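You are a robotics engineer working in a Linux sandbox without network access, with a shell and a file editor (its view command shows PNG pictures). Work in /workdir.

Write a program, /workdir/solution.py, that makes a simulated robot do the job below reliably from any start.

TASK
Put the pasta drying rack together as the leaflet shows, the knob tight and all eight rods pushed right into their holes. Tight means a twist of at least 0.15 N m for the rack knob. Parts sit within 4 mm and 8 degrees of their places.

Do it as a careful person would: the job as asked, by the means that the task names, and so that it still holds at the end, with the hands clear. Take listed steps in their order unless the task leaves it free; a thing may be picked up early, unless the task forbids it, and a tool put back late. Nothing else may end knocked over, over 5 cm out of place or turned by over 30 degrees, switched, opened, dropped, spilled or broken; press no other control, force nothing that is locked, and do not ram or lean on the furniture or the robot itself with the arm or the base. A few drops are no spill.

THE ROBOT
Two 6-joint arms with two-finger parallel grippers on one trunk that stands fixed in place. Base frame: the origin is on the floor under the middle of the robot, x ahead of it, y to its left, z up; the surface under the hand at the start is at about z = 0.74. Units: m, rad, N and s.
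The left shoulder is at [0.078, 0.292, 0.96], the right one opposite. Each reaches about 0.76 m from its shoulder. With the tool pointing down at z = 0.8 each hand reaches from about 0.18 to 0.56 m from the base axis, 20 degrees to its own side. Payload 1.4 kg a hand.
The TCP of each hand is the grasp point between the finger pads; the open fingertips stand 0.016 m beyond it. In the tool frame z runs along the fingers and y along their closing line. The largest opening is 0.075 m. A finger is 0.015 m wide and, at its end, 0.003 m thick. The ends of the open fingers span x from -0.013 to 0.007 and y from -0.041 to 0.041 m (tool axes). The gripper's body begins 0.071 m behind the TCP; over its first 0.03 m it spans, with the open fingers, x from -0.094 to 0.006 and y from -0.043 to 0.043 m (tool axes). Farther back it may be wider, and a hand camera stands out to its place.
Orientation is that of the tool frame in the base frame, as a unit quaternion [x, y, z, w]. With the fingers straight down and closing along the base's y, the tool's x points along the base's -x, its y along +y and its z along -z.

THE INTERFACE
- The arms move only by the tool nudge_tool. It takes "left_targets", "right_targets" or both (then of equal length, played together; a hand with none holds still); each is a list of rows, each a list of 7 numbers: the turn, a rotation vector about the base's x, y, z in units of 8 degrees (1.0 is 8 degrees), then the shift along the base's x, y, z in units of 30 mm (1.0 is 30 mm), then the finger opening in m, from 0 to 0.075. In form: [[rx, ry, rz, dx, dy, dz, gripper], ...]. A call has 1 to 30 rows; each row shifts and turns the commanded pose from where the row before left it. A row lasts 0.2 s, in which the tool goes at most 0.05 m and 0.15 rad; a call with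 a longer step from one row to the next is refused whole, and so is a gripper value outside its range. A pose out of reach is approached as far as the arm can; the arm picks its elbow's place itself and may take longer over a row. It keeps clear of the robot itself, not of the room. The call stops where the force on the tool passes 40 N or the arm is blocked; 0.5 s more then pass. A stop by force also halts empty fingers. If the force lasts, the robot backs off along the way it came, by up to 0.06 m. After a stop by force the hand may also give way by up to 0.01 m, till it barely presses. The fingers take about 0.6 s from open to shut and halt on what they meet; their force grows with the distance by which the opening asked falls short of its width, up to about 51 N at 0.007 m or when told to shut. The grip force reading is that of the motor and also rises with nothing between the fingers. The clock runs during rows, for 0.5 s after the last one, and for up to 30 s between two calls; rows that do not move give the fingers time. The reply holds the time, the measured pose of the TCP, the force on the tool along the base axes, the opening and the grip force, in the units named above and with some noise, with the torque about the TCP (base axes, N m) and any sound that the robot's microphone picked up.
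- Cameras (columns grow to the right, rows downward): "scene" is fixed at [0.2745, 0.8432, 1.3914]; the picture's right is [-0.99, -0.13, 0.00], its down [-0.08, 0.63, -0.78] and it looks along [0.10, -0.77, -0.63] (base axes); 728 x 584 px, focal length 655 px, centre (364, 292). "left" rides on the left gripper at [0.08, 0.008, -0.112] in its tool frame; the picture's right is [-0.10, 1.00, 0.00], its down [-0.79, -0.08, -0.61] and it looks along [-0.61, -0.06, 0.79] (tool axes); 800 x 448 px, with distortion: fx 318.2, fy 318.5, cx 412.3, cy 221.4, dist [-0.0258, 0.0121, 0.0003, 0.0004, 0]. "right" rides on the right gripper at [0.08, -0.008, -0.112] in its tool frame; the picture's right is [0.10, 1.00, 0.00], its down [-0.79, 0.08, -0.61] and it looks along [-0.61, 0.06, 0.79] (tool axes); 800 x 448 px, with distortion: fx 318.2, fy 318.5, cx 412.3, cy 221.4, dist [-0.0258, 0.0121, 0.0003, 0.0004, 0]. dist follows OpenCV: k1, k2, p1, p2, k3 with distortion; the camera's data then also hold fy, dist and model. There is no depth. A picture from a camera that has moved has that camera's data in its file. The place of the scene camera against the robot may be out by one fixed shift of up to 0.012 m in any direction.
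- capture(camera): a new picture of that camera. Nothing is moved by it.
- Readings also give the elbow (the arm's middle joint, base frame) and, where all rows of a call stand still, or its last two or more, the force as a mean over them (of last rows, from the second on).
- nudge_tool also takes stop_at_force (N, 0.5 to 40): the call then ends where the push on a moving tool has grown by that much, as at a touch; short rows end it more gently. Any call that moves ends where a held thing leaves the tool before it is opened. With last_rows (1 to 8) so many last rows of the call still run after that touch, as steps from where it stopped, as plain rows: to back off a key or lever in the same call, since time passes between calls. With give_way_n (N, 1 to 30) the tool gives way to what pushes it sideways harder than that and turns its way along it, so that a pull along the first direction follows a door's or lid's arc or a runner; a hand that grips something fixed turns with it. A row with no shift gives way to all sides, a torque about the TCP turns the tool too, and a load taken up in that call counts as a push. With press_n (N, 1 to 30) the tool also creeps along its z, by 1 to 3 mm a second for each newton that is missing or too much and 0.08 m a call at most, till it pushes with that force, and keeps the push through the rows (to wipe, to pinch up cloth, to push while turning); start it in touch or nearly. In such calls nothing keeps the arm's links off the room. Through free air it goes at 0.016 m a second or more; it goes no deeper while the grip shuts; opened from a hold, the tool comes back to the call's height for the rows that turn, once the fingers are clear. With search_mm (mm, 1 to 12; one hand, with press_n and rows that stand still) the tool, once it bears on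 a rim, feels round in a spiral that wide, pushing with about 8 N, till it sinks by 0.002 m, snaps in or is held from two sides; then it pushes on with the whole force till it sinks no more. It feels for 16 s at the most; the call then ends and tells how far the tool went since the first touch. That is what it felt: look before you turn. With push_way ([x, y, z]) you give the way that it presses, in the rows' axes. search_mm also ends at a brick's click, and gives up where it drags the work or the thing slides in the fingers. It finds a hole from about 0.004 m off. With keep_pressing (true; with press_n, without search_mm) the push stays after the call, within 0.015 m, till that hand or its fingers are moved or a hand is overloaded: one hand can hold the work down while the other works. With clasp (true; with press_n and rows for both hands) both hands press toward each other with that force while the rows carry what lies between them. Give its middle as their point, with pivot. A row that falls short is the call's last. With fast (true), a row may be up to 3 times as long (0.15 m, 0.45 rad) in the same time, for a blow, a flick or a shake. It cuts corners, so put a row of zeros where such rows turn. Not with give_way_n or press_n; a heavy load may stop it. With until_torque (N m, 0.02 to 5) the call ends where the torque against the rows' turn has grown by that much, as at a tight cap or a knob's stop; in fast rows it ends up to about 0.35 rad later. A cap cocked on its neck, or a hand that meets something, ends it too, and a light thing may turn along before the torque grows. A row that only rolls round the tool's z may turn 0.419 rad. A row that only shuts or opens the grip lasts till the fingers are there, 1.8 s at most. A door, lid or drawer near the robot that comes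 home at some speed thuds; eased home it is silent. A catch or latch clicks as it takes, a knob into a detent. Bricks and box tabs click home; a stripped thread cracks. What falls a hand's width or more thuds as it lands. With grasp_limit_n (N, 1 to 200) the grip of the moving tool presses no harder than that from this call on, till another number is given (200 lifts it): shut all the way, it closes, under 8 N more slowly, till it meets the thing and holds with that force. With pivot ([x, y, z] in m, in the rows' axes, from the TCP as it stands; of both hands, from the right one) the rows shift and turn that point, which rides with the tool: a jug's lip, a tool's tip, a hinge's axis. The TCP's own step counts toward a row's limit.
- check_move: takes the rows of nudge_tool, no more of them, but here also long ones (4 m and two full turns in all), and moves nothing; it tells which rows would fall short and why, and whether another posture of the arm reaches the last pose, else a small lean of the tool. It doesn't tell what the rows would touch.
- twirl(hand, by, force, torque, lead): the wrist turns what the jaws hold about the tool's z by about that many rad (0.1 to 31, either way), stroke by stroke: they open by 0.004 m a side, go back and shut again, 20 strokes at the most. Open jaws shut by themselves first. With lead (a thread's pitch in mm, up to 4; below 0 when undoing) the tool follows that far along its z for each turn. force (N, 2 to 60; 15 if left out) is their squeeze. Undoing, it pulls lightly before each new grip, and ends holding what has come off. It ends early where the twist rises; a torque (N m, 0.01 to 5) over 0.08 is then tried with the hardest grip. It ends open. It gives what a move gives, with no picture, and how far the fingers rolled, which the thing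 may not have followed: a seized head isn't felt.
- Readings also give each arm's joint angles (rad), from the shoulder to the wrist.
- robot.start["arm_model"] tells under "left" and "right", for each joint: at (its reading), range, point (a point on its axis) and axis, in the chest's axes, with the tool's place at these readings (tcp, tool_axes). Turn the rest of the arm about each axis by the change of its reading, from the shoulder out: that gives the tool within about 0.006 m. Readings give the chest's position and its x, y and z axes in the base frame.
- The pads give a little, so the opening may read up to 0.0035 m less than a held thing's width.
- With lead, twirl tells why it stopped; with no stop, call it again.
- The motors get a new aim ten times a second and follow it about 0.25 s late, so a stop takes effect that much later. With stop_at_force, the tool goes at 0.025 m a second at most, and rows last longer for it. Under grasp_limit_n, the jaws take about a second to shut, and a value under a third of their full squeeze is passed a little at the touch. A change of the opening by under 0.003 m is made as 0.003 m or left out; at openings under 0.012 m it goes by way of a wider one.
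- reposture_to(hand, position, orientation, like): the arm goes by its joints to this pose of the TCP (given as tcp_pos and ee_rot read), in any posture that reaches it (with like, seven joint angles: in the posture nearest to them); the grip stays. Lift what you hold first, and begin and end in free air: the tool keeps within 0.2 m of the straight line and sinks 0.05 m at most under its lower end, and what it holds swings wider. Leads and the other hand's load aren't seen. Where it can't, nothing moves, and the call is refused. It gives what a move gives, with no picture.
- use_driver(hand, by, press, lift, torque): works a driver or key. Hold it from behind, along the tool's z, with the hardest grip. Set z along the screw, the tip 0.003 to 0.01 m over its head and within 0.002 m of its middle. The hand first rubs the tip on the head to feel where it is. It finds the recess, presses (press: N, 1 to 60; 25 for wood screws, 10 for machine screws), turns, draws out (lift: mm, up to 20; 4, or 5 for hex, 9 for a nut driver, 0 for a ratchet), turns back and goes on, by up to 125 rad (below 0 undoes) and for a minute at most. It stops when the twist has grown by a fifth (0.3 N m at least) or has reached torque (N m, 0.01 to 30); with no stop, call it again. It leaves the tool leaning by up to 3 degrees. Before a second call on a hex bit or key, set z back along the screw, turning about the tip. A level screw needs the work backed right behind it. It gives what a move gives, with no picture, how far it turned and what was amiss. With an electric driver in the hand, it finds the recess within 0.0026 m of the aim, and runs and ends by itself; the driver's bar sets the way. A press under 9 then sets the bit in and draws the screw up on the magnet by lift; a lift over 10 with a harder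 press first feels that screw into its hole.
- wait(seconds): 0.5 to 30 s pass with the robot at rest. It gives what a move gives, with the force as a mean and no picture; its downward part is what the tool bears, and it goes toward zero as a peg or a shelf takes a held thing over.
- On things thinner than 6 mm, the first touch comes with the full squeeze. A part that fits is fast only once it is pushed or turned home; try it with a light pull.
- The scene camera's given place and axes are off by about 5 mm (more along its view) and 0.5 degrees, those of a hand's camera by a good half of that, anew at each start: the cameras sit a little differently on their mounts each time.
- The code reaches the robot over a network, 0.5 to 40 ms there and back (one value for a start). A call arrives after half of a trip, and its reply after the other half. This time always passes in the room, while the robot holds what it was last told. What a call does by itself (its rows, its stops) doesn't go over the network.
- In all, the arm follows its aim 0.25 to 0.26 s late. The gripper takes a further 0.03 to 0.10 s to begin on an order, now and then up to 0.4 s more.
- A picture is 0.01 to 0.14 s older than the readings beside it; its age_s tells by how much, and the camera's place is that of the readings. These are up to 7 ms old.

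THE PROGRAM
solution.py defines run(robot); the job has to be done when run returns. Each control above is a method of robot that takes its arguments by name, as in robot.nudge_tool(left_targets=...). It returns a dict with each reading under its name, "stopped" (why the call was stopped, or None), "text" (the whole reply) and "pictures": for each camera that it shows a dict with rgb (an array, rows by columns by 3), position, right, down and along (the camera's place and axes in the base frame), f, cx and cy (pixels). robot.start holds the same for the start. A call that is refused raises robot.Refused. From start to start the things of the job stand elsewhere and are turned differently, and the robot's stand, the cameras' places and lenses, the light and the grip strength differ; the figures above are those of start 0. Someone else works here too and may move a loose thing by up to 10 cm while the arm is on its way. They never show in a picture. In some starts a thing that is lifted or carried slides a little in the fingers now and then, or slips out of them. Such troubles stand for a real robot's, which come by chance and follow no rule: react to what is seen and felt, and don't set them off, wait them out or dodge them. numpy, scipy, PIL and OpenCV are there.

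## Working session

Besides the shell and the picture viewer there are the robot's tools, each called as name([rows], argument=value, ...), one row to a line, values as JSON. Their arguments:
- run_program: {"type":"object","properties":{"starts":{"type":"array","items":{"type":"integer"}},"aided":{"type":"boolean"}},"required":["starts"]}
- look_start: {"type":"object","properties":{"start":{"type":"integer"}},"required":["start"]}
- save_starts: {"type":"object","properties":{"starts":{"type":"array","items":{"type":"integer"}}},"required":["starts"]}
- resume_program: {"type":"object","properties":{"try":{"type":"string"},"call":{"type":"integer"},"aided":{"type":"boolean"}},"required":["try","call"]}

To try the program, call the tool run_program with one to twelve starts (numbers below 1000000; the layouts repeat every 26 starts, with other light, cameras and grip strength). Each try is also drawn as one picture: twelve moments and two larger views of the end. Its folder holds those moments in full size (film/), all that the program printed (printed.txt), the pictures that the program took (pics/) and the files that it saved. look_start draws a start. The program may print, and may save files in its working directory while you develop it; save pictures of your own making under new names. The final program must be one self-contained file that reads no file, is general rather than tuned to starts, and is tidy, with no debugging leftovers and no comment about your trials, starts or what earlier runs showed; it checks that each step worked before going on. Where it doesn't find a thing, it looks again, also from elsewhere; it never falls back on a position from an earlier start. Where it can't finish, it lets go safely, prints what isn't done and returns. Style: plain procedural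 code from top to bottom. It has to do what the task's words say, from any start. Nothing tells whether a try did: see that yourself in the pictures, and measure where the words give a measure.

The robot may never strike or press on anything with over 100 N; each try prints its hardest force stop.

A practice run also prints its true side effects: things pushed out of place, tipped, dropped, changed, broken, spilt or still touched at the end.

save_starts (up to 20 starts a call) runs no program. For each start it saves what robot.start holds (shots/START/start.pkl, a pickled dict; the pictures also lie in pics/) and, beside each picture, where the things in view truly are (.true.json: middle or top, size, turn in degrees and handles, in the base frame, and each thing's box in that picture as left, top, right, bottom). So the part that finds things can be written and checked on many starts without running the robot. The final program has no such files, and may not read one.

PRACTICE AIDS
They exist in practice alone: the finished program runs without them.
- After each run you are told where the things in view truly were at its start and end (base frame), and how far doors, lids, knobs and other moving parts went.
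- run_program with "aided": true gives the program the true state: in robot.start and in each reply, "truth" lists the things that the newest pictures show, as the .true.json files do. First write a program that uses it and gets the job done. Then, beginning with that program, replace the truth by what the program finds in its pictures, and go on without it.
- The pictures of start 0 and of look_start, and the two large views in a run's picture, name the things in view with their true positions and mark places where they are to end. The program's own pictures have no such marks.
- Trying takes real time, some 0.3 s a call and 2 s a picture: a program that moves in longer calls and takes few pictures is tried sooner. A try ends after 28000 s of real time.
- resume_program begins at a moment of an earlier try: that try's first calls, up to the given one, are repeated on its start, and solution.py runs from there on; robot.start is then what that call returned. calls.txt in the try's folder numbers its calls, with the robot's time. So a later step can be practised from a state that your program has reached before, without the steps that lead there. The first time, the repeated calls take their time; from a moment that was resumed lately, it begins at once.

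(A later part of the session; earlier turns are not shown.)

```bash
cd /workdir && for r in 035_start2 035_start3 045_start13 045_start8 045_start20; do echo == $r; awk '/FIT_ON PO/{c++} /JOIN_RACK PO/{exit} c>=1' runs/$r/log.txt | grep -v "see " | head -24| cut -c1-200; done
```

```text
== 035_start2
[110 186s|284] FIT_ON PO
[111 195s|301]   move left miss [-1.7  2.  -5.5] F[1.0, -0.2, -0.4] M0.03 w25.5 | PO [-1.5  1.8 40.3] [ 1.   1.  -0.2]
[112 195s|305]   search_in_hand (False, '[-14.1  -0.4   4.3] [   0.3 -105.5    0.3]')
[113 200s|314]   move right miss [ 0.8 -3.  -0.4] F[1.3, 0.3, 1.2] M-0.04 w74.5 | PO [-0.8  1.4 41.2] [ 0.9  0.8 -0.1]
[115 200s|320]   search_in_hand (False, '[-16.7  -0.9   5.9] [   0.5 -105.5   -0. ]')
[116 203s|323]   move left miss [-0.8  0.1 -0.5] F[-0.3, -0.3, 0.7] M0.00 w25.5 | PO [-0.8  0.  31.4] [ 0.4  0.3 -0.1]
[117 204s|324]   move left miss [-0.9  0.6 -1.5] F[-0.1, 0.5, 1.1] M0.02 w25.5 | PO [-0.9  0.1 30.4] [ 0.5  0.4 -0.1]
[118 205s|325]   move left miss [ 0.2  0.2 -0.7] F[0.5, 0.5, 0.2] M-0.02 w25.5 | PO [-0.  -0.2 31.9] [-0.  -0.1  0. ]
[120 205s|328]   search_in_hand (False, '[-16.8  -1.    5.7] [   0.4 -105.6   -0.1]')
[121 207s|330]   move left miss [-0.2 -0.1 -0.1] F[1.1, 0.3, 1.2] M0.00 w25.5 | PO [-0.2  0.  31.4] [-0.2 -0.1  0.3]
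[122 207s|331]   move left miss [ 0.2 -0.3  0.1] F[0.4, 1.0, 2.0] M-0.01 w25.5 | PO [-0.  -0.2 31.6] [-0.2 -0.3  0.2]
[124 207s|334]   search_in_hand (False, '[-16.7  -1.1   5.7] [   0.3 -105.7   -0.2]')
[125 210s|337]   move left miss [-0.2 -1.2 -0.5] F[0.8, -1.5, 0.3] M0.06 w25.5 | PO [-0.2 -1.2 19.5] [-0.2 -0.1 -0.1]
[126 212s|338]   move left miss [ 0.1 -1.1  0.5] F[1.0, 0.0, 2.0] M0.00 w25.5 | PO [ 0.  -1.1 10.5] [-0.3 -0.1 -0.3]
[127 213s|340]   move left miss [ 0.4 -0.5  0.3] F[-0.6, -0.4, 0.4] M-0.02 w25.5 | PO [ 0.4 -0.4  2.3] [-0.1 -0.2 -0.1]
[128 214s|341]   grip left 46.4
[131 215s|345]   seated ('PO', np.True_, [0.7, -0.1, 0.1])
== 035_start3
[108 140s|219] FIT_ON PO
[109 146s|225]   move left miss [ 0.1  2.3 -4.4] F[1.1, -0.4, 3.1] M0.04 w25.3 | PO [ 0.1  2.4 41.5] [0.5 0.8 0.2]
[110 146s|228]   search_in_hand (False, '[ 2.6 -0.5  5.3] [  -0.  -100.2    0.1]')
[111 152s|234]   move right miss [ 1.2 -3.3 -0.8] F[-4.1, -0.3, -0.3] M0.00 w74.5 | PO [-0.7  2.  41.2] [0.5 0.7 0.1]
[113 152s|239]   search_in_hand (False, '[ 0.8 -0.5  6.4] [  -0.7 -100.8   -0.1]')
[114 155s|241]   move left miss [-1.6 -0.2 -1.3] F[0.7, -0.4, 0.9] M0.01 w25.3 | PO [-1.7 -0.3 30.7] [-0.   0.4 -0.3]
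[115 156s|242]   move left miss [-0.7  0.2 -2.2] F[0.0, -0.2, 0.8] M-0.02 w25.3 | PO [-0.8  0.7 30.1] [0.1 0.2 0.2]
[116 156s|242]   move left miss [-0.1 -0.2 -0. ] F[-0.5, 1.8, 0.5] M-0.01 w25.3 | PO [-0.4  0.  31.7] [-0.1 -0.1  0.1]
[118 156s|246]   search_in_hand (False, '[ 0.3 -0.8  7.2] [  -0.2 -100.7   -0.3]')
[119 159s|248]   move left miss [ 0.6 -1.3  1.8] F[-0.1, 1.0, 0.5] M0.00 w25.3 | PO [ 0.6 -1.4 21.9] [-0.2 -0.1 -0.2]
[120 161s|251]   move left miss [ 0.3 -0.8  1.3] F[1.0, -0.4, 2.4] M0.02 w25.3 | PO [ 0.3 -0.8 11.3] [-0.2 -0.3 -0.2]
[121 162s|252]   move left miss [ 0.2 -1.3  0.9] F[0.6, 0.3, 0.6] M-0.02 w25.3 | PO [ 0.2 -1.3  2.9] [-0.2 -0.3 -0.2]
[122 163s|253]   grip left 46.5
[125 165s|257]   seated ('PO', np.True_, [0.2, 0.5, 0.6])
== 045_start13
[105 143s|291] FIT_ON PO
[106 149s|297]   move left miss [ 1.5  1.4 -3.7] F[0.3, 0.9, 0.4] M0.01 w25.5 | PO [ 1.7  1.4 42.2] [0.5 0.9 0.4]
[108 152s|302]   move right miss [ 0.6 -1.8 -1.8] F[0.3, -0.5, 2.3] M0.01 w74.5 | PO [ 1.6  1.5 42. ] [0.5 0.9 0.5]
[111 154s|307]   move left miss [-0.   0.5 -1.1] F[0.6, 0.8, -0.1] M-0.06 w25.5 | PO [ 0.   0.4 29.8] [0.3 0.3 0. ]
[114 155s|311]   move left miss [-0.7  0.1 -1.6] F[0.2, 1.5, -0.2] M-0.03 w25.5 | PO [-0.4 -0.1 29.5] [ 0.3  0.2 -0.1]
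[115 156s|312]   move left miss [ 0.4 -0.4  0. ] F[1.7, 0.0, -1.5] M0.00 w25.5 | PO [ 0.3 -0.6 30.6] [-0.1 -0.2 -0.1]
[116 157s|313]   move left miss [0.  0.1 0.2] F[0.8, -0.5, -1.9] M-0.01 w25.5 | PO [-0.  -0.3 29.7] [ 0.1 -0.1 -0.1]
[119 159s|317]   move left miss [-0.2  0.1  1.2] F[-0.9, 0.9, 1.9] M0.00 w25.5 | PO [ 0.1 -0.2 20.8] [0.1 0.2 0. ]
[120 160s|319]   move left miss [ 0.2 -0.3  0.5] F[-0.2, -0.2, 0.4] M-0.02 w25.5 | PO [ 0.3 -0.3 11.4] [ 0.1  0.2 -0. ]
[121 162s|321]   move left miss [0.4 0.  0.8] F[-0.9, 1.3, 2.6] M-0.04 w25.5 | PO [0.4 0.  1.8] [0. 0. 0.]
[122 163s|321]   grip left 46.4
[125 164s|326]   seated ('PO', np.True_, [0.4, -0.0, 0.3])
== 045_start8
[121 156s|340] FIT_ON PO
[122 167s|353]   move left miss [-0.8  1.3 -5.7] F[0.6, -0.2, 1.9] M-0.03 w25.4 | PO [-0.3  1.  40.2] [0.6 0.9 0.2]
[124 171s|359]   move right miss [-0.7 -1.6 -2.2] F[-0.3, -1.1, 0.5] M-0.01 w74.6 | PO [-0.5  0.6 41.2] [0.6 0.7 0.1]
[127 173s|364]   move left miss [-0.2  0.8 -2.4] F[0.7, -0.2, 0.5] M-0.02 w25.4 | PO [-0.1  0.6 28.6] [0.4 0.2 0.2]
[130 174s|368]   move left miss [-0.3  0.1 -0.5] F[0.2, 0.4, 1.2] M0.02 w25.4 | PO [-0.1  0.4 29.5] [-0.2 -0.   0.1]
[133 176s|374]   move left miss [-0.2  0.3  0.6] F[1.2, -0.2, 0.6] M0.02 w25.4 | PO [ 0.   0.6 20.2] [-0.2 -0.   0. ]
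[134 177s|376]   move left miss [ 0.6  0.6 -0.4] F[1.0, -0.4, 1.1] M-0.02 w25.4 | PO [ 0.7  0.7 10.2] [-0.   0.1  0.1]
[135 179s|378]   move left miss [0.4 0.4 0.8] F[-1.6, 1.6, 1.1] M-0.01 w25.4 | PO [0.5 0.5 1.8] [-0.1  0.1  0.1]
[136 180s|378]   grip left 46.4
[139 181s|383]   seated ('PO', np.True_, [0.1, 0.2, 0.2])
== 045_start20
[100 127s|283] FIT_ON PO
[101 132s|288]   move left miss [ 0.5  0.8 -3.5] F[0.3, 1.2, 1.3] M-0.02 w25.4 | PO [ 0.6  0.8 42.4] [0.4 0.6 0.3]
[103 136s|294]   move right miss [-0.6 -2.3 -1.7] F[0.4, -0.8, 2.0] M0.00 w75.0 | PO [ 0.4  0.6 42.5] [0.3 0.6 0.2]
[106 138s|300]   move left miss [-0.9  1.3 -2.1] F[0.3, 0.3, 0.9] M-0.02 w25.4 | PO [-0.8  1.2 28.8] [ 0.3  0.5 -0. ]
[109 139s|305]   move left miss [-0.2  0.3 -1.2] F[0.2, -0.5, -1.3] M0.03 w25.4 | PO [-0.1  0.7 29.8] [-0.   0.1 -0.1]
[110 140s|306]   move left miss [-0.2 -0.3 -0.3] F[1.1, -0.3, 0.1] M0.02 w25.4 | PO [-0.1  0.3 30.3] [-0.1 -0.  -0.1]
[113 142s|312]   move left miss [ 0.1  0.2 -1. ] F[-0.3, 0.4, 0.7] M-0.04 w25.4 | PO [ 0.4  0.7 18.6] [-0.2  0.3 -0. ]
[114 143s|314]   move left miss [ 0.  -0.2  1.5] F[-0.7, 1.4, 1.8] M-0.03 w25.4 | PO [-0.  -0.1 11.4] [-0.3 -0.2 -0.1]
[115 145s|316]   move left miss [ 2.5 -2.3  9.5] F[-2.2, 3.8, 3.1] M-0.04 w25.4 | PO [ 2.2 -2.  10.7] [-1.2 -1.3 -0.2]
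[116 146s|317]   grip left 46.6
[119 147s|321]   seated ('PO', np.False_, [3.5, 11.7, 1.9])
[119 147s|321] FORGET PO
[119 147s|321] PRINT Setback: the rack post does not sit in its place
[119 147s|321] AT fit_on < next_step < next_step < work
[119 147s|321] GET_CLEAR
[121 147s|326] STEP
[122 147s|327]   seated ('PO', np.False_, [3.8, 11.9, 1.9])
[122 147s|327] PICK PO 
[123 152s|329] TAKE_HOLD left PO [-7.5  0.   5. ] [  0. 105.   0.]
[128 158s|335]   grip left 25.4
[129 159s|337]   move left miss [ 0.3 -0.2 -3.3] F[-0.6, 0.2, -2.8] M0.02 w25.4 | PO [-2.7  2.2 42.6] [-0.9 -0.9 -0.3]
[130 159s|339]   search_in_hand (False, '[2.6 0.8 8.6] [   0.2 -104.9   -0. ]')
[130 159s|339] STEP
[131 159s|341] FIT_ON PO
```

```bash
cd /workdir && for r in 045_start4 045_start9 045_start39; do echo == $r; awk '/FIT_ON PO/{c++} /JOIN_RACK PO/{exit} c>=1' runs/$r/log.txt | grep -B3 -A3 -E "miss \[.* [5-9]\.[0-9]\] F" | head -42 | cut -c1-200; done
```

```text
== 045_start4
[139 155s|347]   move left miss [-0.  -0.3 -0. ] F[-0.5, -0.2, -0.1] M0.04 w25.4 | PO [-0.6  0.3 31. ] [-0.3 -0.2 -0.2]
[140 155s|348]   see right PO 0.85/0.3 LO 0.96/0.0 UP 0.97/0.1 KN 0.93/0.1 GR 0.92/0.1 r4 0.88/0.1 | PO [-0.7  0.2 31.1] [-0.4 -0.3 -0.2]
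[141 155s|349]   see left PO 0.81/0.2 | PO [-0.7  0.2 30.9] [-0.3 -0.3 -0.2]
[142 157s|352]   move left miss [ 0.9 -1.7  7.4] F[-0.8, 0.0, -0.8] M-0.05 w25.4 | PO [ 1.  -1.8 27.2] [-0.9 -1.3 -0.5]
[143 159s|354]   move left miss [ 0.9 -0.1  1. ] F[0.5, 0.6, -2.6] M-0.05 w25.4 | PO [ 1. -0. 32.] [-0.2 -0.2  0.4]
[144 159s|356]   see right PO 0.90/0.4 LO 0.97/3.2 UP 0.97/3.2 KN 0.88/0.1 GR 0.91/0.1 r4 0.87/0.2 | PO [-1.7  2.3 32.1] [-0.2 -0.2  0.4]
[145 159s|358]   see left PO 0.86/0.1 | PO [-1.7  2.3 32.1] [-0.2 -0.2  0.4]
--
[156 166s|371]   move left miss [ 0.5 -0.5  1.8] F[0.3, 0.6, 0.9] M-0.05 w25.4 | PO [ 1.4 -1.2 33. ] [ 0.1 -0.1 -0. ]
[157 166s|372]   move left miss [ 0.   0.3 -0.7] F[-2.4, 1.1, 0.6] M0.00 w25.4 | PO [ 0.9 -0.4 30.4] [0.4 0.4 0. ]
[158 167s|372]   move left miss [-0.4 -0.5 -1.3] F[-0.8, 0.8, -0.8] M-0.02 w25.4 | PO [ 0.3 -1.3 29.6] [ 0.5  0.5 -0.4]
[159 169s|374]   move left miss [ 0.5 -1.   6.3] F[-2.2, 1.8, 2.5] M-0.05 w25.4 | PO [ 2.1 -2.5 26.2] [ 0.  -0.2 -0.3]
[160 170s|375]   move left miss [-0.9  0.  -1.1] F[1.9, -0.8, -2.6] M-0.01 w25.4 | PO [-0.9  0.  29.8] [ 0.2  0.3 -0.2]
[161 170s|377]   see right PO 0.85/0.3 LO 0.97/2.3 UP 0.97/2.3 KN 0.91/0.0 GR 0.89/0.0 r4 0.88/0.0 | PO [-2.8  1.1 30. ] [ 0.2  0.3 -0.2]
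[162 170s|379]   see left PO 0.86/0.2 r7 0.91/0.4 r6 0.91/0.4 r8 0.90/0.4 | PO [-2.8  1.3 29.9] [ 0.3  0.4 -0.2]
--
[173 176s|392]   move left miss [-0.5 -0.2 -2.9] F[-0.2, 0.0, -3.2] M0.02 w25.4 | PO [-1.9  1.3 27.9] [-0.4 -0.2  0. ]
[174 177s|393]   move left miss [ 0.1  0.4 -0.6] F[1.8, -0.8, -2.9] M-0.04 w25.4 | PO [-1.1  1.8 30. ] [-0.6 -0.4  0.4]
[175 178s|394]   move left miss [0.  0.1 0.5] F[0.3, -0.2, -2.0] M0.01 w25.4 | PO [-1.6  1.4 30.5] [-0.4 -0.6  0. ]
[176 180s|396]   move left miss [ 0.7 -1.4  6.8] F[-3.5, 1.2, 2.8] M-0.03 w25.4 | PO [-0.  -0.5 26.4] [-1.1 -1.4 -0.1]
[177 181s|398]   move left miss [ 0.2 -0.   0.2] F[-0.7, 0.4, -2.7] M-0.03 w25.4 | PO [ 0.2 -0.  31.3] [-0.1 -0.3 -0.1]
[178 181s|399]   see right PO 0.85/0.4 LO 0.96/2.8 UP 0.98/2.8 KN 0.84/0.1 GR 0.91/0.1 r4 0.89/0.1 | PO [-2.1  1.3 31.5] [-0.1 -0.3 -0.1]
[179 181s|401]   see left PO 0.81/0.3 r8 0.91/0.6 | PO [-2.   1.5 31.4] [-0.1 -0.3 -0.1]
--
[182 184s|404]   move left miss [ 0.6 -0.1  0.1] F[-0.6, 0.9, -3.5] M-0.03 w25.4 | PO [ 1.1 -0.4 32.4] [ 0.3  0.2 -0. ]
[183 184s|406]   see right PO 0.90/0.1 LO 0.97/0.1 UP 0.98/0.1 KN 0.87/0.1 GR 0.93/0.1 r4 0.88/0.1 | PO [ 0.9 -0.4 32.5] [ 0.3  0.2 -0. ]
[184 184s|408]   see left PO 0.87/0.1 r7 0.90/0.1 r6 0.91/0.1 r5 0.92/0.1 | PO [ 0.9 -0.4 32.3] [ 0.3  0.2 -0. ]
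[185 186s|410]   move left miss [ 1.7 -1.5  7.5] F[-2.4, 1.3, 1.3] M0.05 w25.4 | PO [ 3.3 -2.7 27.4] [-0.4 -0.7 -0.2]
[186 187s|411]   move left miss [-1.5  0.9 -0.3] F[2.4, -1.2, -3.3] M-0.01 w25.4 | PO [-1.5  0.9 30.7] [-0.   0.1 -0.1]
[187 187s|413]   see right PO 0.85/0.5 LO 0.96/0.1 UP 0.98/0.1 KN 0.85/0.1 GR 0.89/0.1 r4 0.89/0.1 | PO [-1.4  0.6 30.9] [-0.1  0.1 -0. ]
[188 187s|415]   see left PO 0.86/0.2 r7 0.90/0.8 r6 0.91/0.8 r8 0.91/0.8 | PO [-1.3  0.9 30.7] [-0.   0.1 -0. ]
--
[199 194s|429]   move left miss [-0.3  0.2 -1.2] F[-0.6, -0.3, -1.3] M0.00 w25.4 | PO [-1.   0.7 31.4] [ 0.  0. -0.]
[200 195s|429]   move left miss [-0.3  0.3 -1.2] F[0.5, 0.6, 0.2] M-0.05 w25.4 | PO [-1.   0.8 31.4] [ 0.1 -0.1 -0. ]
[201 196s|431]   move left miss [-0.3  0.3 -1. ] F[0.3, -0.8, -1.3] M-0.04 w25.4 | PO [-1.   0.8 31.6] [-0. -0. -0.]
[202 197s|433]   move left miss [ 1.7 -0.9  7.5] F[-1.3, 0.3, 3.4] M0.00 w25.4 | PO [ 2.  -0.9 27.3] [-0.8 -1.4  0. ]
[203 199s|434]   move left miss [ 0.9 -0.4 -2. ] F[1.4, -0.5, -2.5] M-0.03 w25.4 | PO [ 0.9 -0.4 29. ] [-0.  -0.2  0. ]
[204 199s|436]   see right PO 0.87/0.1 LO 0.95/0.5 UP 0.98/0.5 KN 0.96/0.1 GR 0.91/0.1 r4 0.88/0.1 | PO [ 1.2 -0.2 29. ] [-0.  -0.2  0. ]
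[205 199s|438]   see left PO 0.79/0.1 r7 0.90/0.1 r6 0.91/0.1 r5 0.92/0.1 | PO [ 1.1 -0.2 29. ] [ 0.  -0.2  0. ]
--
[214 204s|452]   move left miss [-0.3 -0.1 -0.6] F[0.6, 0.1, -2.3] M0.01 w25.4 | PO [ 0.  -0.1 31.4] [ 0.1  0.3 -0. ]
[215 205s|453]   move left miss [ 0.1 -0.1  1.5] F[0.0, -1.7, -3.0] M-0.02 w25.4 | PO [ 0.3 -0.2 33.9] [-0.1  0.1 -0. ]
== 045_start9
[107 151s|328]   move left miss [ 0.  -0.1 -0.4] F[-1.8, 0.4, 0.9] M-0.01 w25.4 | PO [ 0.4 -0.9 31.2] [ 0.2  0.2 -0.1]
[108 151s|330]   see right PO 0.91/0.2 LO 0.96/0.0 UP 0.98/0.0 GR 0.92/0.0 SP 0.97/0.0 r8 0.85/0.0 | PO [ 0.4 -1.  31.4] [ 0.2  0.2 -0.1]
[109 151s|331]   see left PO 0.85/0.1 RE 0.93/0.2 r1 0.79/0.2 r2 0.79/0.3 | PO [ 0.4 -0.9 31.4] [ 0.2  0.2 -0.1]
[110 153s|333]   move left miss [ 1.6 -1.4  7.6] F[-1.7, 0.9, 0.6] M0.08 w25.4 | PO [ 2.  -2.2 27.3] [-0.5 -0.8 -0.1]
[111 154s|335]   move left miss [ 2.2 -0.9  2.4] F[1.9, -1.0, -2.3] M0.03 w25.4 | PO [ 2.  -0.8 33.5] [-0.4 -0.6  0.2]
[112 154s|337]   see right PO 0.91/0.3 LO 0.98/1.6 UP 0.99/1.7 GR 0.93/0.1 SP 0.97/0.0 r8 0.84/0.1 | PO [ 0.6 -0.1 33.6] [-0.4 -0.6  0.2]
[113 154s|338]   see left PO 0.85/0.3 r1 0.82/0.7 r2 0.81/0.7 r3 0.82/0.7 | PO [ 0.6 -0.  33.6] [-0.3 -0.6  0.2]
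--
[120 159s|346]   move left miss [ 0.  -0.1  0.4] F[0.2, -0.6, -1.8] M-0.01 w25.4 | PO [-0.1  0.4 32.2] [-0.2 -0.2  0.2]
[121 159s|348]   see right PO 0.88/0.1 LO 0.98/0.1 UP 0.99/0.1 GR 0.94/0.1 SP 0.98/0.1 r8 0.83/0.1 | PO [-0.2  0.3 32.2] [-0.2 -0.2  0.2]
[122 159s|350]   see left PO 0.84/0.1 RE 0.88/0.2 r1 0.83/0.3 r2 0.83/0.3 | PO [-0.2  0.3 32.2] [-0.2 -0.2  0.2]
[123 161s|352]   move left miss [ 0.6 -1.1  6.6] F[-1.9, 1.8, 3.5] M0.03 w25.4 | PO [ 0.4 -0.6 26.3] [-1.1 -1.1  0.1]
[124 163s|354]   move left miss [ 0.  -0.2 -1.9] F[-0.2, 1.1, -2.5] M0.05 w25.4 | PO [ 0.1 -0.2 29.1] [-0.1  0.1  0. ]
[125 163s|356]   see right PO 0.95/0.3 LO 0.98/3.0 UP 0.99/3.0 GR 0.95/0.1 SP 0.99/0.1 r8 0.83/0.1 | PO [-2.2  1.6 28.8] [-0.1  0.1 -0.3]
[126 163s|357]   see left PO 0.85/0.6 RE 0.91/1.1 r1 0.85/1.4 r2 0.78/1.4 | PO [-2.1  1.8 28.8] [-0.1  0.1 -0.3]
[127 164s|358]   move left miss [0.4 0.  0.3] F[-0.7, 0.3, -2.3] M0.03 w25.4 | PO [ 0.2  0.3 30.9] [-0.2 -0.  -0.2]
[128 164s|359]   see right PO 0.93/0.1 LO 0.98/0.0 UP 0.99/0.1 GR 0.95/0.0 SP 0.98/0.0 r8 0.83/0.1 | PO [ 0.1  0.3 30.9] [-0.2  0.  -0.3]
[129 164s|361]   see left PO 0.84/0.2 RE 0.88/0.4 r1 0.82/0.5 r2 0.79/0.5 | PO [ 0.1  0.3 30.9] [-0.2 -0.  -0.3]
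[130 166s|363]   move left miss [ 1.4 -1.3  6.6] F[-2.4, 1.4, 3.8] M0.05 w25.4 | PO [ 1.5 -0.9 26.3] [-0.9 -0.9 -0.4]
[131 168s|365]   move left miss [1.  0.6 0.4] F[0.6, 0.0, -3.9] M-0.02 w25.4 | PO [ 0.9  0.6 31.5] [-0.2 -0.2  0. ]
[132 168s|366]   see right PO 0.92/0.4 LO 0.98/3.1 UP 0.99/3.2 GR 0.94/0.1 SP 0.99/0.1 r8 0.82/0.1 | PO [-1.4  2.5 31.9] [-0.2 -0.2 -0.1]
[133 168s|368]   see left PO 0.85/0.2 RE 0.89/0.8 r1 0.84/1.0 r2 0.80/1.0 | PO [-1.4  2.7 31.7] [-0.2 -0.3 -0.1]
--
[140 173s|376]   move left miss [ 0.  -0.1  0.2] F[0.0, 0.4, -1.1] M-0.01 w25.4 | PO [ 1.1  0.2 32.4] [-0.1  0.4 -0. ]
[141 173s|377]   see right PO 0.90/0.2 LO 0.98/0.1 UP 0.99/0.1 GR 0.95/0.0 SP 0.99/0.0 r8 0.86/0.0 | PO [ 1.   0.3 32.6] [-0.2  0.4  0. ]
[142 173s|379]   see left PO 0.84/0.1 RE 0.86/0.1 r1 0.82/0.2 r2 0.77/0.2 | PO [ 1.1  0.4 32.6] [-0.2  0.4  0. ]
[143 175s|381]   move left miss [ 1.5 -1.2  7.9] F[-2.4, 2.7, 2.5] M-0.02 w25.4 | PO [ 2.7 -0.7 27.6] [-1.1 -0.5  0. ]
[144 176s|383]   move left miss [-0.   1.1 -2.3] F[1.9, -0.9, -2.8] M0.02 w25.4 | PO [ 0.1  1.1 28.7] [-0.1  0.3 -0. ]
[145 176s|385]   see right PO 0.88/1.0 LO 0.98/2.9 UP 0.99/2.9 GR 0.93/0.1 SP 0.99/0.1 r8 0.84/0.1 | PO [-1.8  3.1 27.8] [-0.   0.4 -0.1]
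[146 176s|388]   see left PO 0.85/0.1 RE 0.92/0.4 KN 0.91/0.4 r1 0.81/0.4 | PO [-1.9  3.1 27.8] [-0.1  0.4 -0.1]
--
[153 181s|397]   move left miss [ 0.1  0.1 -0.5] F[0.2, 0.2, -1.6] M-0.02 w25.4 | PO [ 0.4  0.4 31.2] [-0.   0.2 -0.3]
[154 181s|398]   see right PO 0.91/0.2 LO 0.98/0.0 UP 0.99/0.1 GR 0.90/0.0 SP 0.99/0.0 r8 0.86/0.0 | PO [ 0.3  0.4 31.5] [-0.1  0.2 -0.3]
[155 181s|400]   see left PO 0.85/0.0 RE 0.88/0.1 r1 0.83/0.2 r2 0.82/0.2 | PO [ 0.2  0.4 31.5] [-0.1  0.2 -0.3]
[156 183s|402]   move left miss [ 0.8 -1.5  6.6] F[-0.5, 2.2, 2.3] M-0.08 w25.4 | PO [ 1.2 -1.  26.3] [-0.7 -0.6 -0.4]
[157 184s|403]   move left miss [ 0.3 -0.5 -1.2] F[1.7, -0.6, -3.5] M-0.03 w25.4 | PO [ 0.3 -0.4 29.8] [-0.1 -0.   0.1]
[158 184s|405]   see right PO 0.92/0.4 LO 0.98/2.5 UP 0.98/2.5 GR 0.95/0.0 SP 0.97/0.0 r8 0.87/0.0 | PO [-1.6  1.  29.4] [-0.1 -0.  -0. ]
[159 184s|407]   see left PO 0.85/0.1 RE 0.90/0.4 KN 0.91/0.5 r1 0.87/0.5 | PO [-1.7  0.9 29.5] [-0.1 -0.1 -0. ]
--
[167 190s|416]   move left miss [ 0.1  0.2 -0.1] F[0.6, -1.6, 0.1] M0.05 w25.4 | PO [-1.3  0.8 32.3] [-0.2 -0.6  0.3]
[168 190s|418]   see right PO 0.89/0.4 LO 0.98/0.0 UP 0.99/0.0 GR 0.87/0.0 SP 0.99/0.0 r8 0.84/0.0 | PO [-1.3  0.7 32.7] [-0.2 -0.6  0.2]
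[169 190s|420]   see left PO 0.84/0.1 RE 0.86/0.0 KN 0.90/0.1 r1 0.80/0.1 | PO [-1.3  0.7 32.7] [-0.2 -0.7  0.2]
== 045_start39
[133 170s|339]   move left miss [ 0.1  0.1 -1.2] F[-1.2, 0.6, 0.4] M-0.03 w25.5 | PO [ 0.1 -0.1 29.9] [0.2 0.  0.2]
[134 170s|341]   see right PO 0.86/0.2 LO 0.97/0.2 UP 0.96/0.2 GR 0.90/0.2 KN 0.94/0.2 SP 0.93/0.2 | PO [-0.  -0.2 30. ] [0.2 0.  0.2]
[135 170s|342]   see left PO 0.93/0.0 | PO [-0.  -0.2 30. ] [0.2 0.1 0.2]
[136 172s|344]   move left miss [ 0.8 -0.9  6.6] F[-1.3, 1.5, 2.8] M0.00 w25.5 | PO [ 1.8 -1.6 26.4] [-0.4 -0.7  0.1]
[137 173s|346]   move left miss [ 0.7 -1.1  3. ] F[0.4, -0.7, -2.4] M0.01 w25.5 | PO [ 0.8 -1.2 34.1] [-0.6 -0.6  0. ]
[138 173s|347]   see right PO 0.95/0.3 LO 0.93/2.2 UP 0.97/2.2 GR 0.91/0.1 KN 0.91/0.1 SP 0.95/0.1 | PO [-1.2 -0.2 34.4] [-0.7 -0.7 -0.1]
[139 173s|349]   see left PO 0.79/0.1 | PO [-1.2 -0.2 34.3] [-0.7 -0.7 -0.1]
--
[147 178s|358]   move left miss [ 0.   0.  -0.8] F[-1.2, 0.7, 0.7] M0.05 w25.5 | PO [ 1.1 -0.4 29.5] [ 0.2  0.4 -0.1]
[148 178s|359]   see right PO 0.87/0.2 LO 0.97/0.0 UP 0.96/0.1 GR 0.92/0.1 KN 0.93/0.1 SP 0.94/0.0 | PO [ 1.  -0.3 29.6] [ 0.3  0.5 -0.1]
[149 178s|360]   see left PO 0.89/0.1 | PO [ 1.  -0.3 29.6] [ 0.2  0.4 -0.1]
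[150 180s|362]   move left miss [ 0.6 -1.   5.7] F[-4.8, 2.4, 4.1] M0.06 w25.5 | PO [ 2.4 -1.8 25.6] [-0.2 -0.  -0.3]
[151 181s|364]   move left miss [ 1.3 -1.3 -0.3] F[1.5, -0.9, -1.7] M0.03 w25.5 | PO [ 1.2 -1.3 30.7] [ 0.   0.3 -0.3]
[152 181s|365]   see right PO 0.85/0.5 LO 0.98/3.2 UP 0.96/3.2 GR 0.93/0.1 KN 0.95/0.1 SP 0.94/0.1 | PO [-1.1  0.4 31. ] [-0.   0.3 -0.5]
[153 181s|367]   see left PO 0.90/0.1 | PO [-1.1  0.4 30.9] [-0.   0.3 -0.5]
--
[162 187s|378]   see right PO 0.91/0.1 LO 0.96/0.0 UP 0.96/0.1 GR 0.90/0.1 KN 0.95/0.1 SP 0.93/0.1 | PO [-1.3 -0.3 33. ] [-0.1 -0.2 -0.2]
[163 187s|380]   see left PO 0.87/0.1 | PO [-1.3 -0.3 32.9] [-0.1 -0.2 -0.2]
[164 188s|381]   move left miss [ 0.   0.2 -0.2] F[1.1, -0.8, -1.9] M-0.03 w25.5 | PO [-0.7  0.5 32.7] [-0.1 -0.2  0.2]
[165 189s|383]   move left miss [ 0.2 -1.2  6.7] F[-1.2, 0.8, 3.6] M-0.02 w25.5 | PO [ 0.6 -1.2 26.4] [-0.6 -0.6  0. ]
[166 191s|385]   move left miss [ 0.8 -1.3  1.3] F[1.1, 0.1, -2.3] M0.03 w25.5 | PO [ 0.9 -1.3 32.3] [-0.1 -0.1 -0. ]
[167 191s|388]   see right PO 0.89/0.2 LO 0.96/1.8 UP 0.97/1.9 GR 0.92/0.1 KN 0.95/0.1 SP 0.93/0.1 | PO [-0.6 -0.4 32.4] [-0.2 -0.1 -0.1]
[168 191s|390]   see left PO 0.84/0.1 | PO [-0.6 -0.4 32.3] [-0.1 -0.1 -0.1]
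--
[176 196s|400]   move left miss [-0.  -0.   0.2] F[1.1, -0.3, -1.5] M-0.04 w25.5 | PO [-0.5 -0.2 33.4] [ 0.1 -0.1 -0.1]
[177 196s|401]   see right PO 0.96/0.1 LO 0.97/0.1 UP 0.97/0.0 GR 0.91/0.1 KN 0.95/0.0 SP 0.95/0.0 | PO [-0.6 -0.2 33.4] [ 0.1 -0.1 -0.2]
[178 196s|404]   see left PO 0.82/0.1 | PO [-0.5 -0.2 33.4] [ 0.1 -0.2 -0.1]
[179 198s|406]   move left miss [ 0.9 -1.   6.5] F[-2.0, 1.1, 2.5] M0.00 w25.5 | PO [ 1.5 -1.7 26.2] [-0.3 -0.8 -0.2]
[180 200s|407]   move left miss [ 0.2  0.2 -2.9] F[-0.2, 1.0, -3.6] M-0.03 w25.5 | PO [ 0.2  0.3 28. ] [0.3 0.4 0.2]
[181 200s|409]   see right PO 0.93/0.2 LO 0.98/2.3 UP 0.97/2.3 GR 0.92/0.1 KN 0.92/0.0 SP 0.93/0.0 | PO [-1.4  2.1 28. ] [ 0.2  0.3 -0. ]
[182 200s|411]   see left PO 0.92/0.0 | PO [-1.4  2.  28. ] [ 0.2  0.3 -0. ]
--
[185 202s|414]   move left miss [0.1 0.  0.2] F[0.9, 0.1, -2.6] M-0.02 w25.5 | PO [-0.3  1.  32.1] [-0.4 -0.4 -0.1]
[186 202s|416]   see right PO 0.83/0.1 LO 0.95/0.0 UP 0.97/0.0 GR 0.92/0.0 KN 0.94/0.0 SP 0.94/0.0 | PO [-0.3  1.  32.1] [-0.4 -0.3 -0.1]
[187 202s|417]   see left PO 0.79/0.0 | PO [-0.3  1.  32.1] [-0.4 -0.4 -0.1]
[188 204s|419]   move left miss [ 0.5 -0.7  6.4] F[-1.9, 0.4, 2.2] M0.01 w25.5 | PO [ 0.9 -0.1 26. ] [-0.8 -0.6 -0.1]
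[189 206s|421]   move left miss [ 0.   0.4 -1.7] F[0.6, 0.8, -3.8] M-0.01 w25.5 | PO [-0.   0.4 29.3] [-0.2 -0.  -0.2]
[190 206s|422]   see right PO 0.85/0.1 LO 0.98/1.5 UP 0.97/1.5 GR 0.92/0.1 KN 0.95/0.0 SP 0.86/0.0 | PO [-1.2  1.2 29.4] [-0.3 -0.  -0.2]
[191 206s|424]   see left PO 0.89/0.1 | PO [-1.2  1.2 29.3] [-0.3 -0.  -0.2]
--
[194 208s|426]   move left miss [-0.4  0.4 -0.6] F[-0.4, 0.3, -3.0] M0.00 w25.5 | PO [-0.   0.4 31.8] [ 0.2  0.4 -0.3]
[195 208s|427]   see right PO 0.93/0.6 LO 0.96/0.0 UP 0.97/0.0 GR 0.92/0.1 KN 0.95/0.0 SP 0.90/0.0 | PO [ 0.2  0.2 32.3] [ 0.   0.2 -0.3]
```

```bash
cd /workdir && for r in 9 39 4 5 10 21 8; do echo == $r; grep -m1 -B9 -A7 "PRINT Setback" runs/045_start$r/log.txt | cut -c1-230; done
```

```text
== 9
[34 65s|184]   grip right 60.0
[36 67s|194]   enter SP [603.1 -43.  757. ] [ 0.   0.  70.5]
[36 67s|194]   see right SP 0.99/1.0 | 
[36 67s|194] STEP
[37 67s|197]   see scene LO 0.79/0.2 UP 0.95/0.1 RE 0.95/0.1 SP 0.95/1.8 GR 0.92/0.1 KN 0.95/0.1 r1 0.88/0.1 r2 0.87/0.1 r3 0.89/0.1 r4 0.88/0.1 r5 0.85/0.1 r6 0.65/0.2 r7 0.85/0.1 r8 0.83/0.2 | 
[37 67s|197] PICK LO 
[37 67s|197] TAKE_HOLD right LO [-42.    0.    6.6] [  0. 159.   0.]
[39 74s|202]   see right LO 0.28/0.9 UP 0.96/1.1 SP 0.98/1.8 PO 0.95/1.2 | 
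[39 74s|202] FORGET LO
[39 74s|202] PRINT Setback: the lower foot bar is not where it was
[39 74s|202] AT confirm < reach_for < take_hold < pick < fetch < next_step < next_step < work
[39 74s|202] GET_CLEAR
[40 74s|205]   see left PO 0.92/5.4 SP 0.98/7.5 GR 0.92/8.7 r5 0.79/5.0 r6 0.55/4.8 r7 0.79/4.7 r8 0.76/4.6 | 
[41 74s|208]   see right UP 0.96/0.4 PO 0.94/0.3 SP 0.98/0.5 | 
[41 74s|210]   enter LO [ 382.2 -132.8  754. ] [ 0.   0.  95.3]
[41 74s|211]   see right LO 0.95/0.2 | 
[41 74s|211] STEP
== 39
[35 62s|136]   grip left 60.0
[37 64s|145]   enter SP [644.8 111.7 757. ] [ 0.   0.  51.9]
[37 64s|145]   see left SP 0.98/3.3 | 
[37 64s|145] STEP
[38 64s|148]   see scene LO 0.97/0.2 UP 0.97/0.2 PO 0.94/0.1 SP 0.92/0.5 r1 0.88/0.1 r2 0.92/0.1 r3 0.90/0.1 r4 0.90/0.1 | 
[38 64s|148] PICK LO 
[39 69s|152] TAKE_HOLD right LO [-42.    0.    5.4] [  0. 138.   0.]
[41 73s|178]   see right LO 0.07/1.8 KN 0.99/1.6 SP 0.92/1.5 UP 0.99/2.2 | 
[41 73s|178] FORGET LO
[41 73s|178] PRINT Setback: the lower foot bar is not where it was
[41 73s|178] AT confirm < reach_for < take_hold < pick < fetch < next_step < next_step < work
[41 73s|178] GET_CLEAR
[42 73s|188]   see left UP 0.95/1.7 PO 0.94/1.8 SP 0.98/2.9 GR 0.94/3.5 KN 0.95/2.9 r1 0.78/1.6 r2 0.81/1.5 r3 0.85/1.4 r4 0.86/1.3 | 
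[42 73s|189]   enter LO [560.9 140.5 754. ] [ 0.   0.  73.7]
[42 73s|189]   see left LO 0.94/0.3 | 
[43 73s|192]   see right LO 0.98/0.3 UP 0.99/0.2 PO 0.91/0.3 SP 0.93/0.2 KN 0.99/0.3 r1 0.82/0.6 r4 0.86/0.4 | 
[43 73s|192] STEP
== 4
[36 54s|156] STEP
[37 54s|159]   see scene PO 0.97/0.0 SP 0.93/0.1 GR 0.98/0.1 r1 0.83/0.0 r2 0.93/0.0 r3 0.90/0.0 r4 0.91/0.0 | 
[37 54s|159] SET_DOWN LO [430.  -0. 754.] [ 0.  0. 45.]
[39 58s|172]   see right LO 0.97/0.0 UP 0.98/1.0 KN 0.97/1.3 PO 0.84/1.0 | 
[41 60s|178]   move right miss [-0.6 -0.4  1. ] F[-0.8, -0.5, 1.7] M0.00 w39.8 | 
[42 61s|180]   grip right 59.7
[43 63s|181]   enter LO [430.  -0. 754.] [ 0.  0. 45.]
[44 63s|184]   see right LO 0.49/0.4 UP 0.98/0.5 KN 0.96/0.7 PO 0.88/0.4 | 
[44 63s|184] FORGET LO
[44 63s|184] PRINT Setback: the lower foot bar is not where it was
[44 63s|184] AT confirm < set_down < lay_lower_bar < next_step < next_step < work
[44 63s|184] GET_CLEAR
[45 63s|189]   see left PO 0.87/7.0 GR 0.93/8.8 KN 0.96/10.5 r1 0.83/6.4 r2 0.88/6.3 r3 0.88/6.3 r4 0.88/6.2 | 
[45 63s|190]   enter LO [429.4   0.9 754. ] [ 0.  0. 45.]
[45 63s|190]   see left LO 0.85/0.2 | 
[46 63s|194]   see right LO 0.92/0.3 UP 0.98/0.1 PO 0.89/0.1 GR 0.97/0.1 KN 0.99/0.1 r1 0.93/0.2 | 
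[46 63s|194] STEP
== 5
[45 68s|200] STEP
[46 68s|201]   see scene UP 0.95/0.1 PO 0.81/0.1 SP 0.92/0.0 GR 0.92/0.1 KN 0.96/0.0 r1 0.86/0.1 r2 0.86/0.1 r3 0.83/0.1 r4 0.90/0.2 r5 0.85/0.0 r6 0.88/0.1 r7 0.86/0.0 r8 0.85/0.1 | 
[46 68s|201] SET_DOWN LO [410.  -0. 754.] [ 0.  0. 45.]
[48 71s|207]   see right LO 0.97/0.1 UP 0.98/1.1 SP 0.91/1.5 PO 0.80/1.4 | 
[50 74s|210]   move right miss [-0.3 -0.   1.6] F[0.0, -0.1, 1.3] M0.03 w39.6 | 
[51 75s|211]   grip right 59.6
[52 76s|212]   enter LO [410.  -0. 754.] [ 0.  0. 45.]
[53 76s|213]   see right LO 0.46/0.4 UP 0.97/0.4 SP 0.98/0.5 RE 0.86/0.5 | 
[53 76s|213] FORGET LO
[53 76s|213] PRINT Setback: the lower foot bar is not where it was
[53 76s|213] AT confirm < set_down < lay_lower_bar < next_step < next_step < work
[53 76s|213] GET_CLEAR
[54 76s|216]   see left PO 0.85/7.2 RE 0.93/7.7 SP 0.89/8.6 r1 0.75/7.1 r2 0.72/7.2 r3 0.80/7.1 r4 0.64/7.5 | 
[55 76s|221]   see right UP 0.96/0.1 PO 0.84/0.3 RE 0.86/0.2 SP 0.97/0.1 r1 0.89/0.5 r2 0.84/0.5 | 
[55 76s|223]   enter LO [409.8   0.3 754. ] [ 0.   0.  45.2]
[55 76s|223]   see right LO 0.47/0.0 | 
[55 76s|223] STEP
== 10
[44 76s|192]   see left LO 0.95/1.7 r4 0.72/0.8 r3 0.64/0.9 r2 0.73/0.8 | 
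[44 76s|193] JOIN_RACK LO
[44 76s|193] STEP
[45 76s|194]   see scene LO 0.92/0.1 UP 0.99/0.1 PO 0.94/0.0 RE 0.94/0.0 GR 0.94/0.0 KN 0.96/0.0 r1 0.90/0.0 r2 0.93/0.0 r5 0.89/0.0 r6 0.87/0.0 r7 0.87/0.0 r8 0.85/0.0 | 
[45 76s|195]   seated ('UP', np.False_, [302.8, -0.0, 48.7])
[45 76s|195] PICK UP 
[45 76s|195] TAKE_HOLD left UP [-42.    0.    6.5] [  0. 166.   0.]
[47 78s|199]   see left UP 0.09/0.4 PO 0.87/0.5 r7 0.89/0.5 r6 0.90/0.5 | 
[47 78s|199] FORGET UP
[47 78s|199] PRINT Setback: the upper foot bar is not where it was
[47 78s|199] AT confirm < reach_for < take_hold < pick < fetch < next_step < next_step < work
[47 78s|199] GET_CLEAR
[48 78s|200]   see left PO 0.90/0.2 r5 0.74/0.3 r6 0.90/0.3 r7 0.86/0.2 | 
[48 78s|201]   enter UP [344.6 229.  754. ] [ 0.   0.  86.4]
[48 78s|201]   see left UP 0.98/0.0 | 
[49 78s|203]   see right LO 0.96/4.2 RE 0.95/4.8 SP 0.96/2.3 GR 0.86/2.5 KN 0.97/3.9 r1 0.79/2.2 r2 0.81/2.2 r3 0.83/2.2 r4 0.76/2.3 | 
[49 78s|203] STEP
== 21
[243 274s|532]   seated ('GR', np.True_, [0.4, 0.5, 0.4])
[243 274s|532] JOIN_RACK GR
[243 274s|532] STEP
[244 274s|534]   see scene LO 0.94/0.5 UP 0.98/0.5 PO 0.83/0.2 RE 0.95/0.1 GR 0.87/0.1 KN 0.96/0.1 r1 0.93/0.1 r2 0.94/0.1 r3 0.92/0.1 r4 0.94/0.1 r5 0.78/0.1 r6 0.82/0.1 r7 0.68/0.1 r8 0.82/0.1 | 
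[244 274s|534]   seated ('KN', np.False_, [310.3, -260.0, 0.1])
[244 274s|534] PICK KN 
[245 278s|538] TAKE_HOLD right KN [0. 0. 3.] [  0. 132.   0.]
[247 282s|543]   see right KN 0.07/0.8 r6 0.84/0.8 r5 0.79/0.9 | 
[247 282s|543] FORGET KN
[247 282s|543] PRINT Setback: the rack knob is not where it was
[247 282s|543] AT confirm < reach_for < take_hold < pick < fetch < next_step < next_step < work
[247 282s|543] GET_CLEAR
[248 282s|545]   see left LO 0.94/0.8 UP 0.98/0.8 PO 0.68/0.5 r1 0.86/0.7 r2 0.84/0.7 r3 0.86/0.7 r4 0.87/0.6 | 
[248 282s|547]   enter KN [ 753.3 -205.5  756. ] [ 0.  0. -0.]
[248 282s|547]   see left KN 0.97/4.1 | 
[249 282s|549]   see right KN 0.96/1.7 r5 0.79/0.4 r6 0.83/0.4 | 
[249 282s|549] STEP
== 8
[103 130s|291] STEP
[104 130s|292]   see scene LO 0.94/0.1 UP 0.96/0.1 PO 0.92/0.2 GR 0.95/0.1 KN 0.96/0.1 r1 0.85/0.1 r2 0.86/0.1 r3 0.85/0.1 r4 0.81/0.1 r5 0.90/0.0 | 
[104 130s|292]   seated ('PO', np.False_, [246.8, -122.7, 91.7])
[104 130s|292] PICK PO 
[104 130s|292] TAKE_HOLD left PO [-7.3  0.   5. ] [  0. 100.   0.]
[106 133s|295]   see left PO 0.94/1.5 r3 0.88/1.3 r2 0.88/1.5 r1 0.70/1.4 | 
[109 137s|298]   grip left 25.4
[110 139s|299] STOPPED nudge_tool stopped in row 4 (left hand): the held thing left the tool; the commanded pose is now the measured one
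[110 139s|299] TEXT nudge_tool stopped in row 4 (left hand): the held thing left the tool; the commanded pose is now the measured one
[110 139s|299] PRINT Setback: a move was stopped: stopped in row 4 (left hand): the held thing left the tool; the commanded pose is now the measured one
[110 139s|299] AT follow < follow < go_straight < pick < fetch < next_step < next_step < work
[110 139s|299] GET_CLEAR
[110 139s|299] FORGET PO
[111 139s|301]   see left LO 0.97/0.4 UP 0.96/0.4 RE 0.95/1.0 SP 0.77/1.0 r1 0.66/0.5 r2 0.91/0.6 r3 0.88/0.7 | 
[112 139s|305]   see right LO 0.95/0.9 UP 0.96/0.9 RE 0.98/1.1 SP 0.98/1.2 GR 0.97/1.2 KN 0.96/1.2 r5 0.89/1.2 r6 0.84/1.1 r7 0.88/1.2 r8 0.87/1.1 | 
[112 139s|308] STEP
[113 139s|310]   see scene LO 0.93/0.0 UP 0.95/0.0 KN 0.96/0.0 r1 0.85/0.0 r2 0.86/0.0 r3 0.85/0.0 r4 0.81/0.0 r5 0.04/0.0 r6 0.06/0.0 | 
```

```bash
cd /workdir && awk '/JOIN_RACK RE/{c=1} c' runs/045_start19/log.txt | head -60 | cut -c1-200; grep -E "DRAW_IN|enter|choose_site|trim" runs/045_start19/log.txt | tail -12 | cut -c1-200
```

```text
[213 263s|494] JOIN_RACK RE
[213 263s|494] STEP
[214 263s|496]   see scene LO 0.96/0.7 UP 0.88/0.7 PO 0.81/0.4 RE 0.92/0.3 SP 0.94/0.1 GR 0.94/0.1 KN 0.96/0.1 r1 0.89/0.1 r2 0.90/0.1 r3 0.90/0.1 r5 0.90/0.1 r6 0.89/0.1 r7 0.90/0.1 r8 0.86/0.1 | 
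[214 263s|496]   seated ('SP', np.False_, [382.5, -204.5, 93.3])
[214 263s|496] PICK SP 
[215 268s|498] TAKE_HOLD right SP [-7.5  0.  -1. ] [ 0. 40.  0.]
[217 272s|502]   see right SP 0.93/0.4 KN 0.94/0.4 GR 0.92/0.1 | 
[220 276s|505]   grip right 27.2
[222 277s|507]   see right SP 0.96/0.5 GR 0.84/0.3 | 
[222 277s|507] SET_DOWN SP [ 629.4 -256.1  757. ] [ 0.   0.  34.1]
[224 282s|521]   see right SP 0.98/0.3 GR 0.99/0.5 r1 0.85/0.6 r2 0.66/0.5 | 
[226 285s|525]   move right miss [3.1 1.5 4.9] F[-7.4, -3.2, 2.7] M0.05 w27.2 | 
[227 287s|526]   grip right 48.4
[228 288s|526]   enter SP [ 629.4 -256.1  757. ] [159.  -84.4  -0. ]
[229 288s|528]   see right SP 0.99/9.0 GR 0.98/0.4 r1 0.85/0.4 r2 0.70/0.4 | 
[229 288s|528] STEP
[230 288s|530]   see scene LO 0.96/0.2 UP 0.92/0.1 PO 0.84/0.1 RE 0.95/0.1 GR 0.92/0.0 KN 0.95/0.0 r1 0.90/0.0 r2 0.90/0.0 r3 0.89/0.0 r5 0.90/0.0 r6 0.89/0.0 r7 0.92/0.0 r8 0.92/0.0 | 
[230 288s|530]   seated ('SP', np.False_, [337.8, -201.6, 13.2])
[230 288s|530] PICK SP 
[230 288s|530] TAKE_HOLD right SP [0.  0.  1.7] [  0. 132.   0.]
[232 293s|536]   see right SP 0.99/1.7 GR 0.85/1.4 KN 0.99/1.2 LO 0.94/0.8 | 
[236 298s|539]   grip right 27.2
[238 299s|542]   see right SP 0.69/0.6 GR 0.89/0.7 KN 0.99/0.6 r5 0.81/0.7 | 
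[238 299s|543]   search_in_hand (True, '[ 0.4  0.  -5.6] [  -0.3 -153.4   -1.4]')
[238 299s|543]   see right SP 0.79/0.3 GR 0.89/0.1 KN 0.99/0.1 r5 0.84/0.2 | 
[238 299s|543] STEP
[239 299s|545]   see scene LO 0.96/0.1 UP 0.90/0.0 PO 0.85/0.0 RE 0.94/0.0 KN 0.96/0.0 r2 0.90/0.0 r3 0.87/0.0 r4 0.87/0.0 r5 0.90/0.0 r6 0.89/0.0 r7 0.92/0.0 r8 0.92/0.0 | 
[239 299s|545] MOVE_ASIDE SP
[239 299s|547] PRINT Setback: there is no place to put the white spacer down
[239 299s|547] AT move_aside < fetch < next_step < next_step < work
[239 299s|547] GET_CLEAR
[240 299s|551]   see left LO 0.97/1.5 UP 0.95/1.5 PO 0.80/1.2 KN 0.97/1.3 r5 0.87/1.2 r6 0.81/1.2 r7 0.83/1.1 r8 0.82/1.1 | 
[241 299s|552]   see right GR 0.86/0.1 KN 0.99/0.1 r5 0.88/0.0 | 
[241 299s|552] STEP
[242 299s|554]   see scene LO 0.96/0.4 UP 0.93/0.4 PO 0.84/0.6 RE 0.94/0.7 KN 0.96/0.1 r2 0.89/0.1 r3 0.86/0.1 r4 0.87/0.1 r5 0.90/0.1 r6 0.89/0.1 r7 0.92/0.1 r8 0.92/0.1 | 
[242 299s|554] MOVE_ASIDE SP
[242 299s|558] PRINT Setback: there is no place to put the white spacer down
[242 299s|558] AT move_aside < fetch < next_step < next_step < work
[242 299s|558] GET_CLEAR
[243 299s|562]   see left LO 0.97/0.1 UP 0.98/0.1 PO 0.82/0.1 KN 0.97/0.1 r5 0.86/0.2 r6 0.82/0.2 r7 0.83/0.2 r8 0.81/0.1 | 
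[244 299s|563]   see right GR 0.69/0.1 KN 0.99/0.1 r5 0.90/0.1 | 
[244 299s|563] STEP
[245 299s|565]   see scene LO 0.96/0.2 UP 0.96/0.2 PO 0.85/0.3 RE 0.94/0.3 KN 0.96/0.0 r2 0.90/0.0 r3 0.87/0.0 r4 0.87/0.0 r5 0.90/0.0 r6 0.88/0.0 r7 0.92/0.0 r8 0.92/0.0 | 
[245 299s|565] MOVE_ASIDE SP
[245 299s|570] PRINT Setback: there is no place to put the white spacer down
[245 299s|570] AT move_aside < fetch < next_step < next_step < work
[245 299s|570] GET_CLEAR
[246 299s|573]   see left LO 0.96/0.1 UP 0.94/0.0 PO 0.82/0.0 KN 0.97/0.1 r5 0.86/0.2 r6 0.83/0.2 r7 0.84/0.1 r8 0.79/0.1 | 
[247 299s|575]   see right GR 0.43/0.0 KN 0.98/0.1 r5 0.93/0.2 | 
[247 299s|576] STEP
[248 299s|578]   see scene LO 0.95/0.1 UP 0.93/0.1 PO 0.85/0.1 RE 0.95/0.1 KN 0.96/0.0 r2 0.90/0.0 r3 0.89/0.0 r4 0.87/0.0 r5 0.90/0.0 r6 0.89/0.0 r7 0.92/0.0 r8 0.92/0.0 | 
[248 299s|578] MOVE_ASIDE SP
[248 299s|581] PRINT Setback: there is no place to put the white spacer down
[248 299s|581] AT move_aside < fetch < next_step < next_step < work
[248 299s|581] GET_CLEAR
[249 299s|585]   see left LO 0.96/0.1 UP 0.96/0.1 PO 0.79/0.1 KN 0.97/0.1 r5 0.85/0.2 r6 0.84/0.1 r7 0.84/0.1 r8 0.80/0.1 | 
[250 299s|587]   see right GR 0.30/0.0 KN 0.80/0.1 r5 0.86/0.2 | 
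[250 299s|588] STEP
[251 299s|591]   see scene LO 0.95/0.1 UP 0.89/0.1 PO 0.84/0.1 RE 0.94/0.1 KN 0.96/0.0 r2 0.89/0.0 r3 0.88/0.0 r4 0.87/0.0 r5 0.90/0.0 r6 0.89/0.0 r7 0.92/0.0 r8 0.92/0.0 | 
[251 299s|592] MOVE_ASIDE SP
    left trim [12.83  2.48 -6.46] off [ 8.06 -3.39 -0.1  76.65 11.25 -4.55]
    right trim [-3.5   1.89 -3.16] off [ -6.16  -7.25  -3.29  15.67 -26.54 -21.56]
[11 20s|97] DRAW_IN SP right [-8.5  2.2 21.9] [91.8 82.7 23.4] 0.0 [-0.09  0.04 -0.02]
[22 48s|143]   enter SP [ 739.9 -249.1  754. ] [-120.1   14.2  120.1]
[23 48s|147] DRAW_IN SP right [-9.4  0.3  9.5] [168.6   0.9  58. ] 0.06 [-0.06 -0.03 -0.  ]
[33 67s|188]   enter SP [ 679.8 -282.4  754. ] [-120.2   14.1  120.2]
[33 67s|188] DRAW_IN GR right [-7.   0.5 18.4] [-59.9 117.7 -24.1] 0.0 [-0.1   0.01 -0.  ]
[44 90s|209]   enter GR [ 637.4 -382.9  752. ] [0.  0.  6.3]
[59 108s|235]   enter LO [410.  -0. 754.] [ 0.  0. 45.]
[100 160s|312]   enter PO [440.5 144.8 753. ] [ 8.  89.7 -8. ]
[228 288s|526]   enter SP [ 629.4 -256.1  757. ] [159.  -84.4  -0. ]
[253 299s|603]   enter KN [ 647.9 -124.4  756. ] [ 0.  0. -0.]
```

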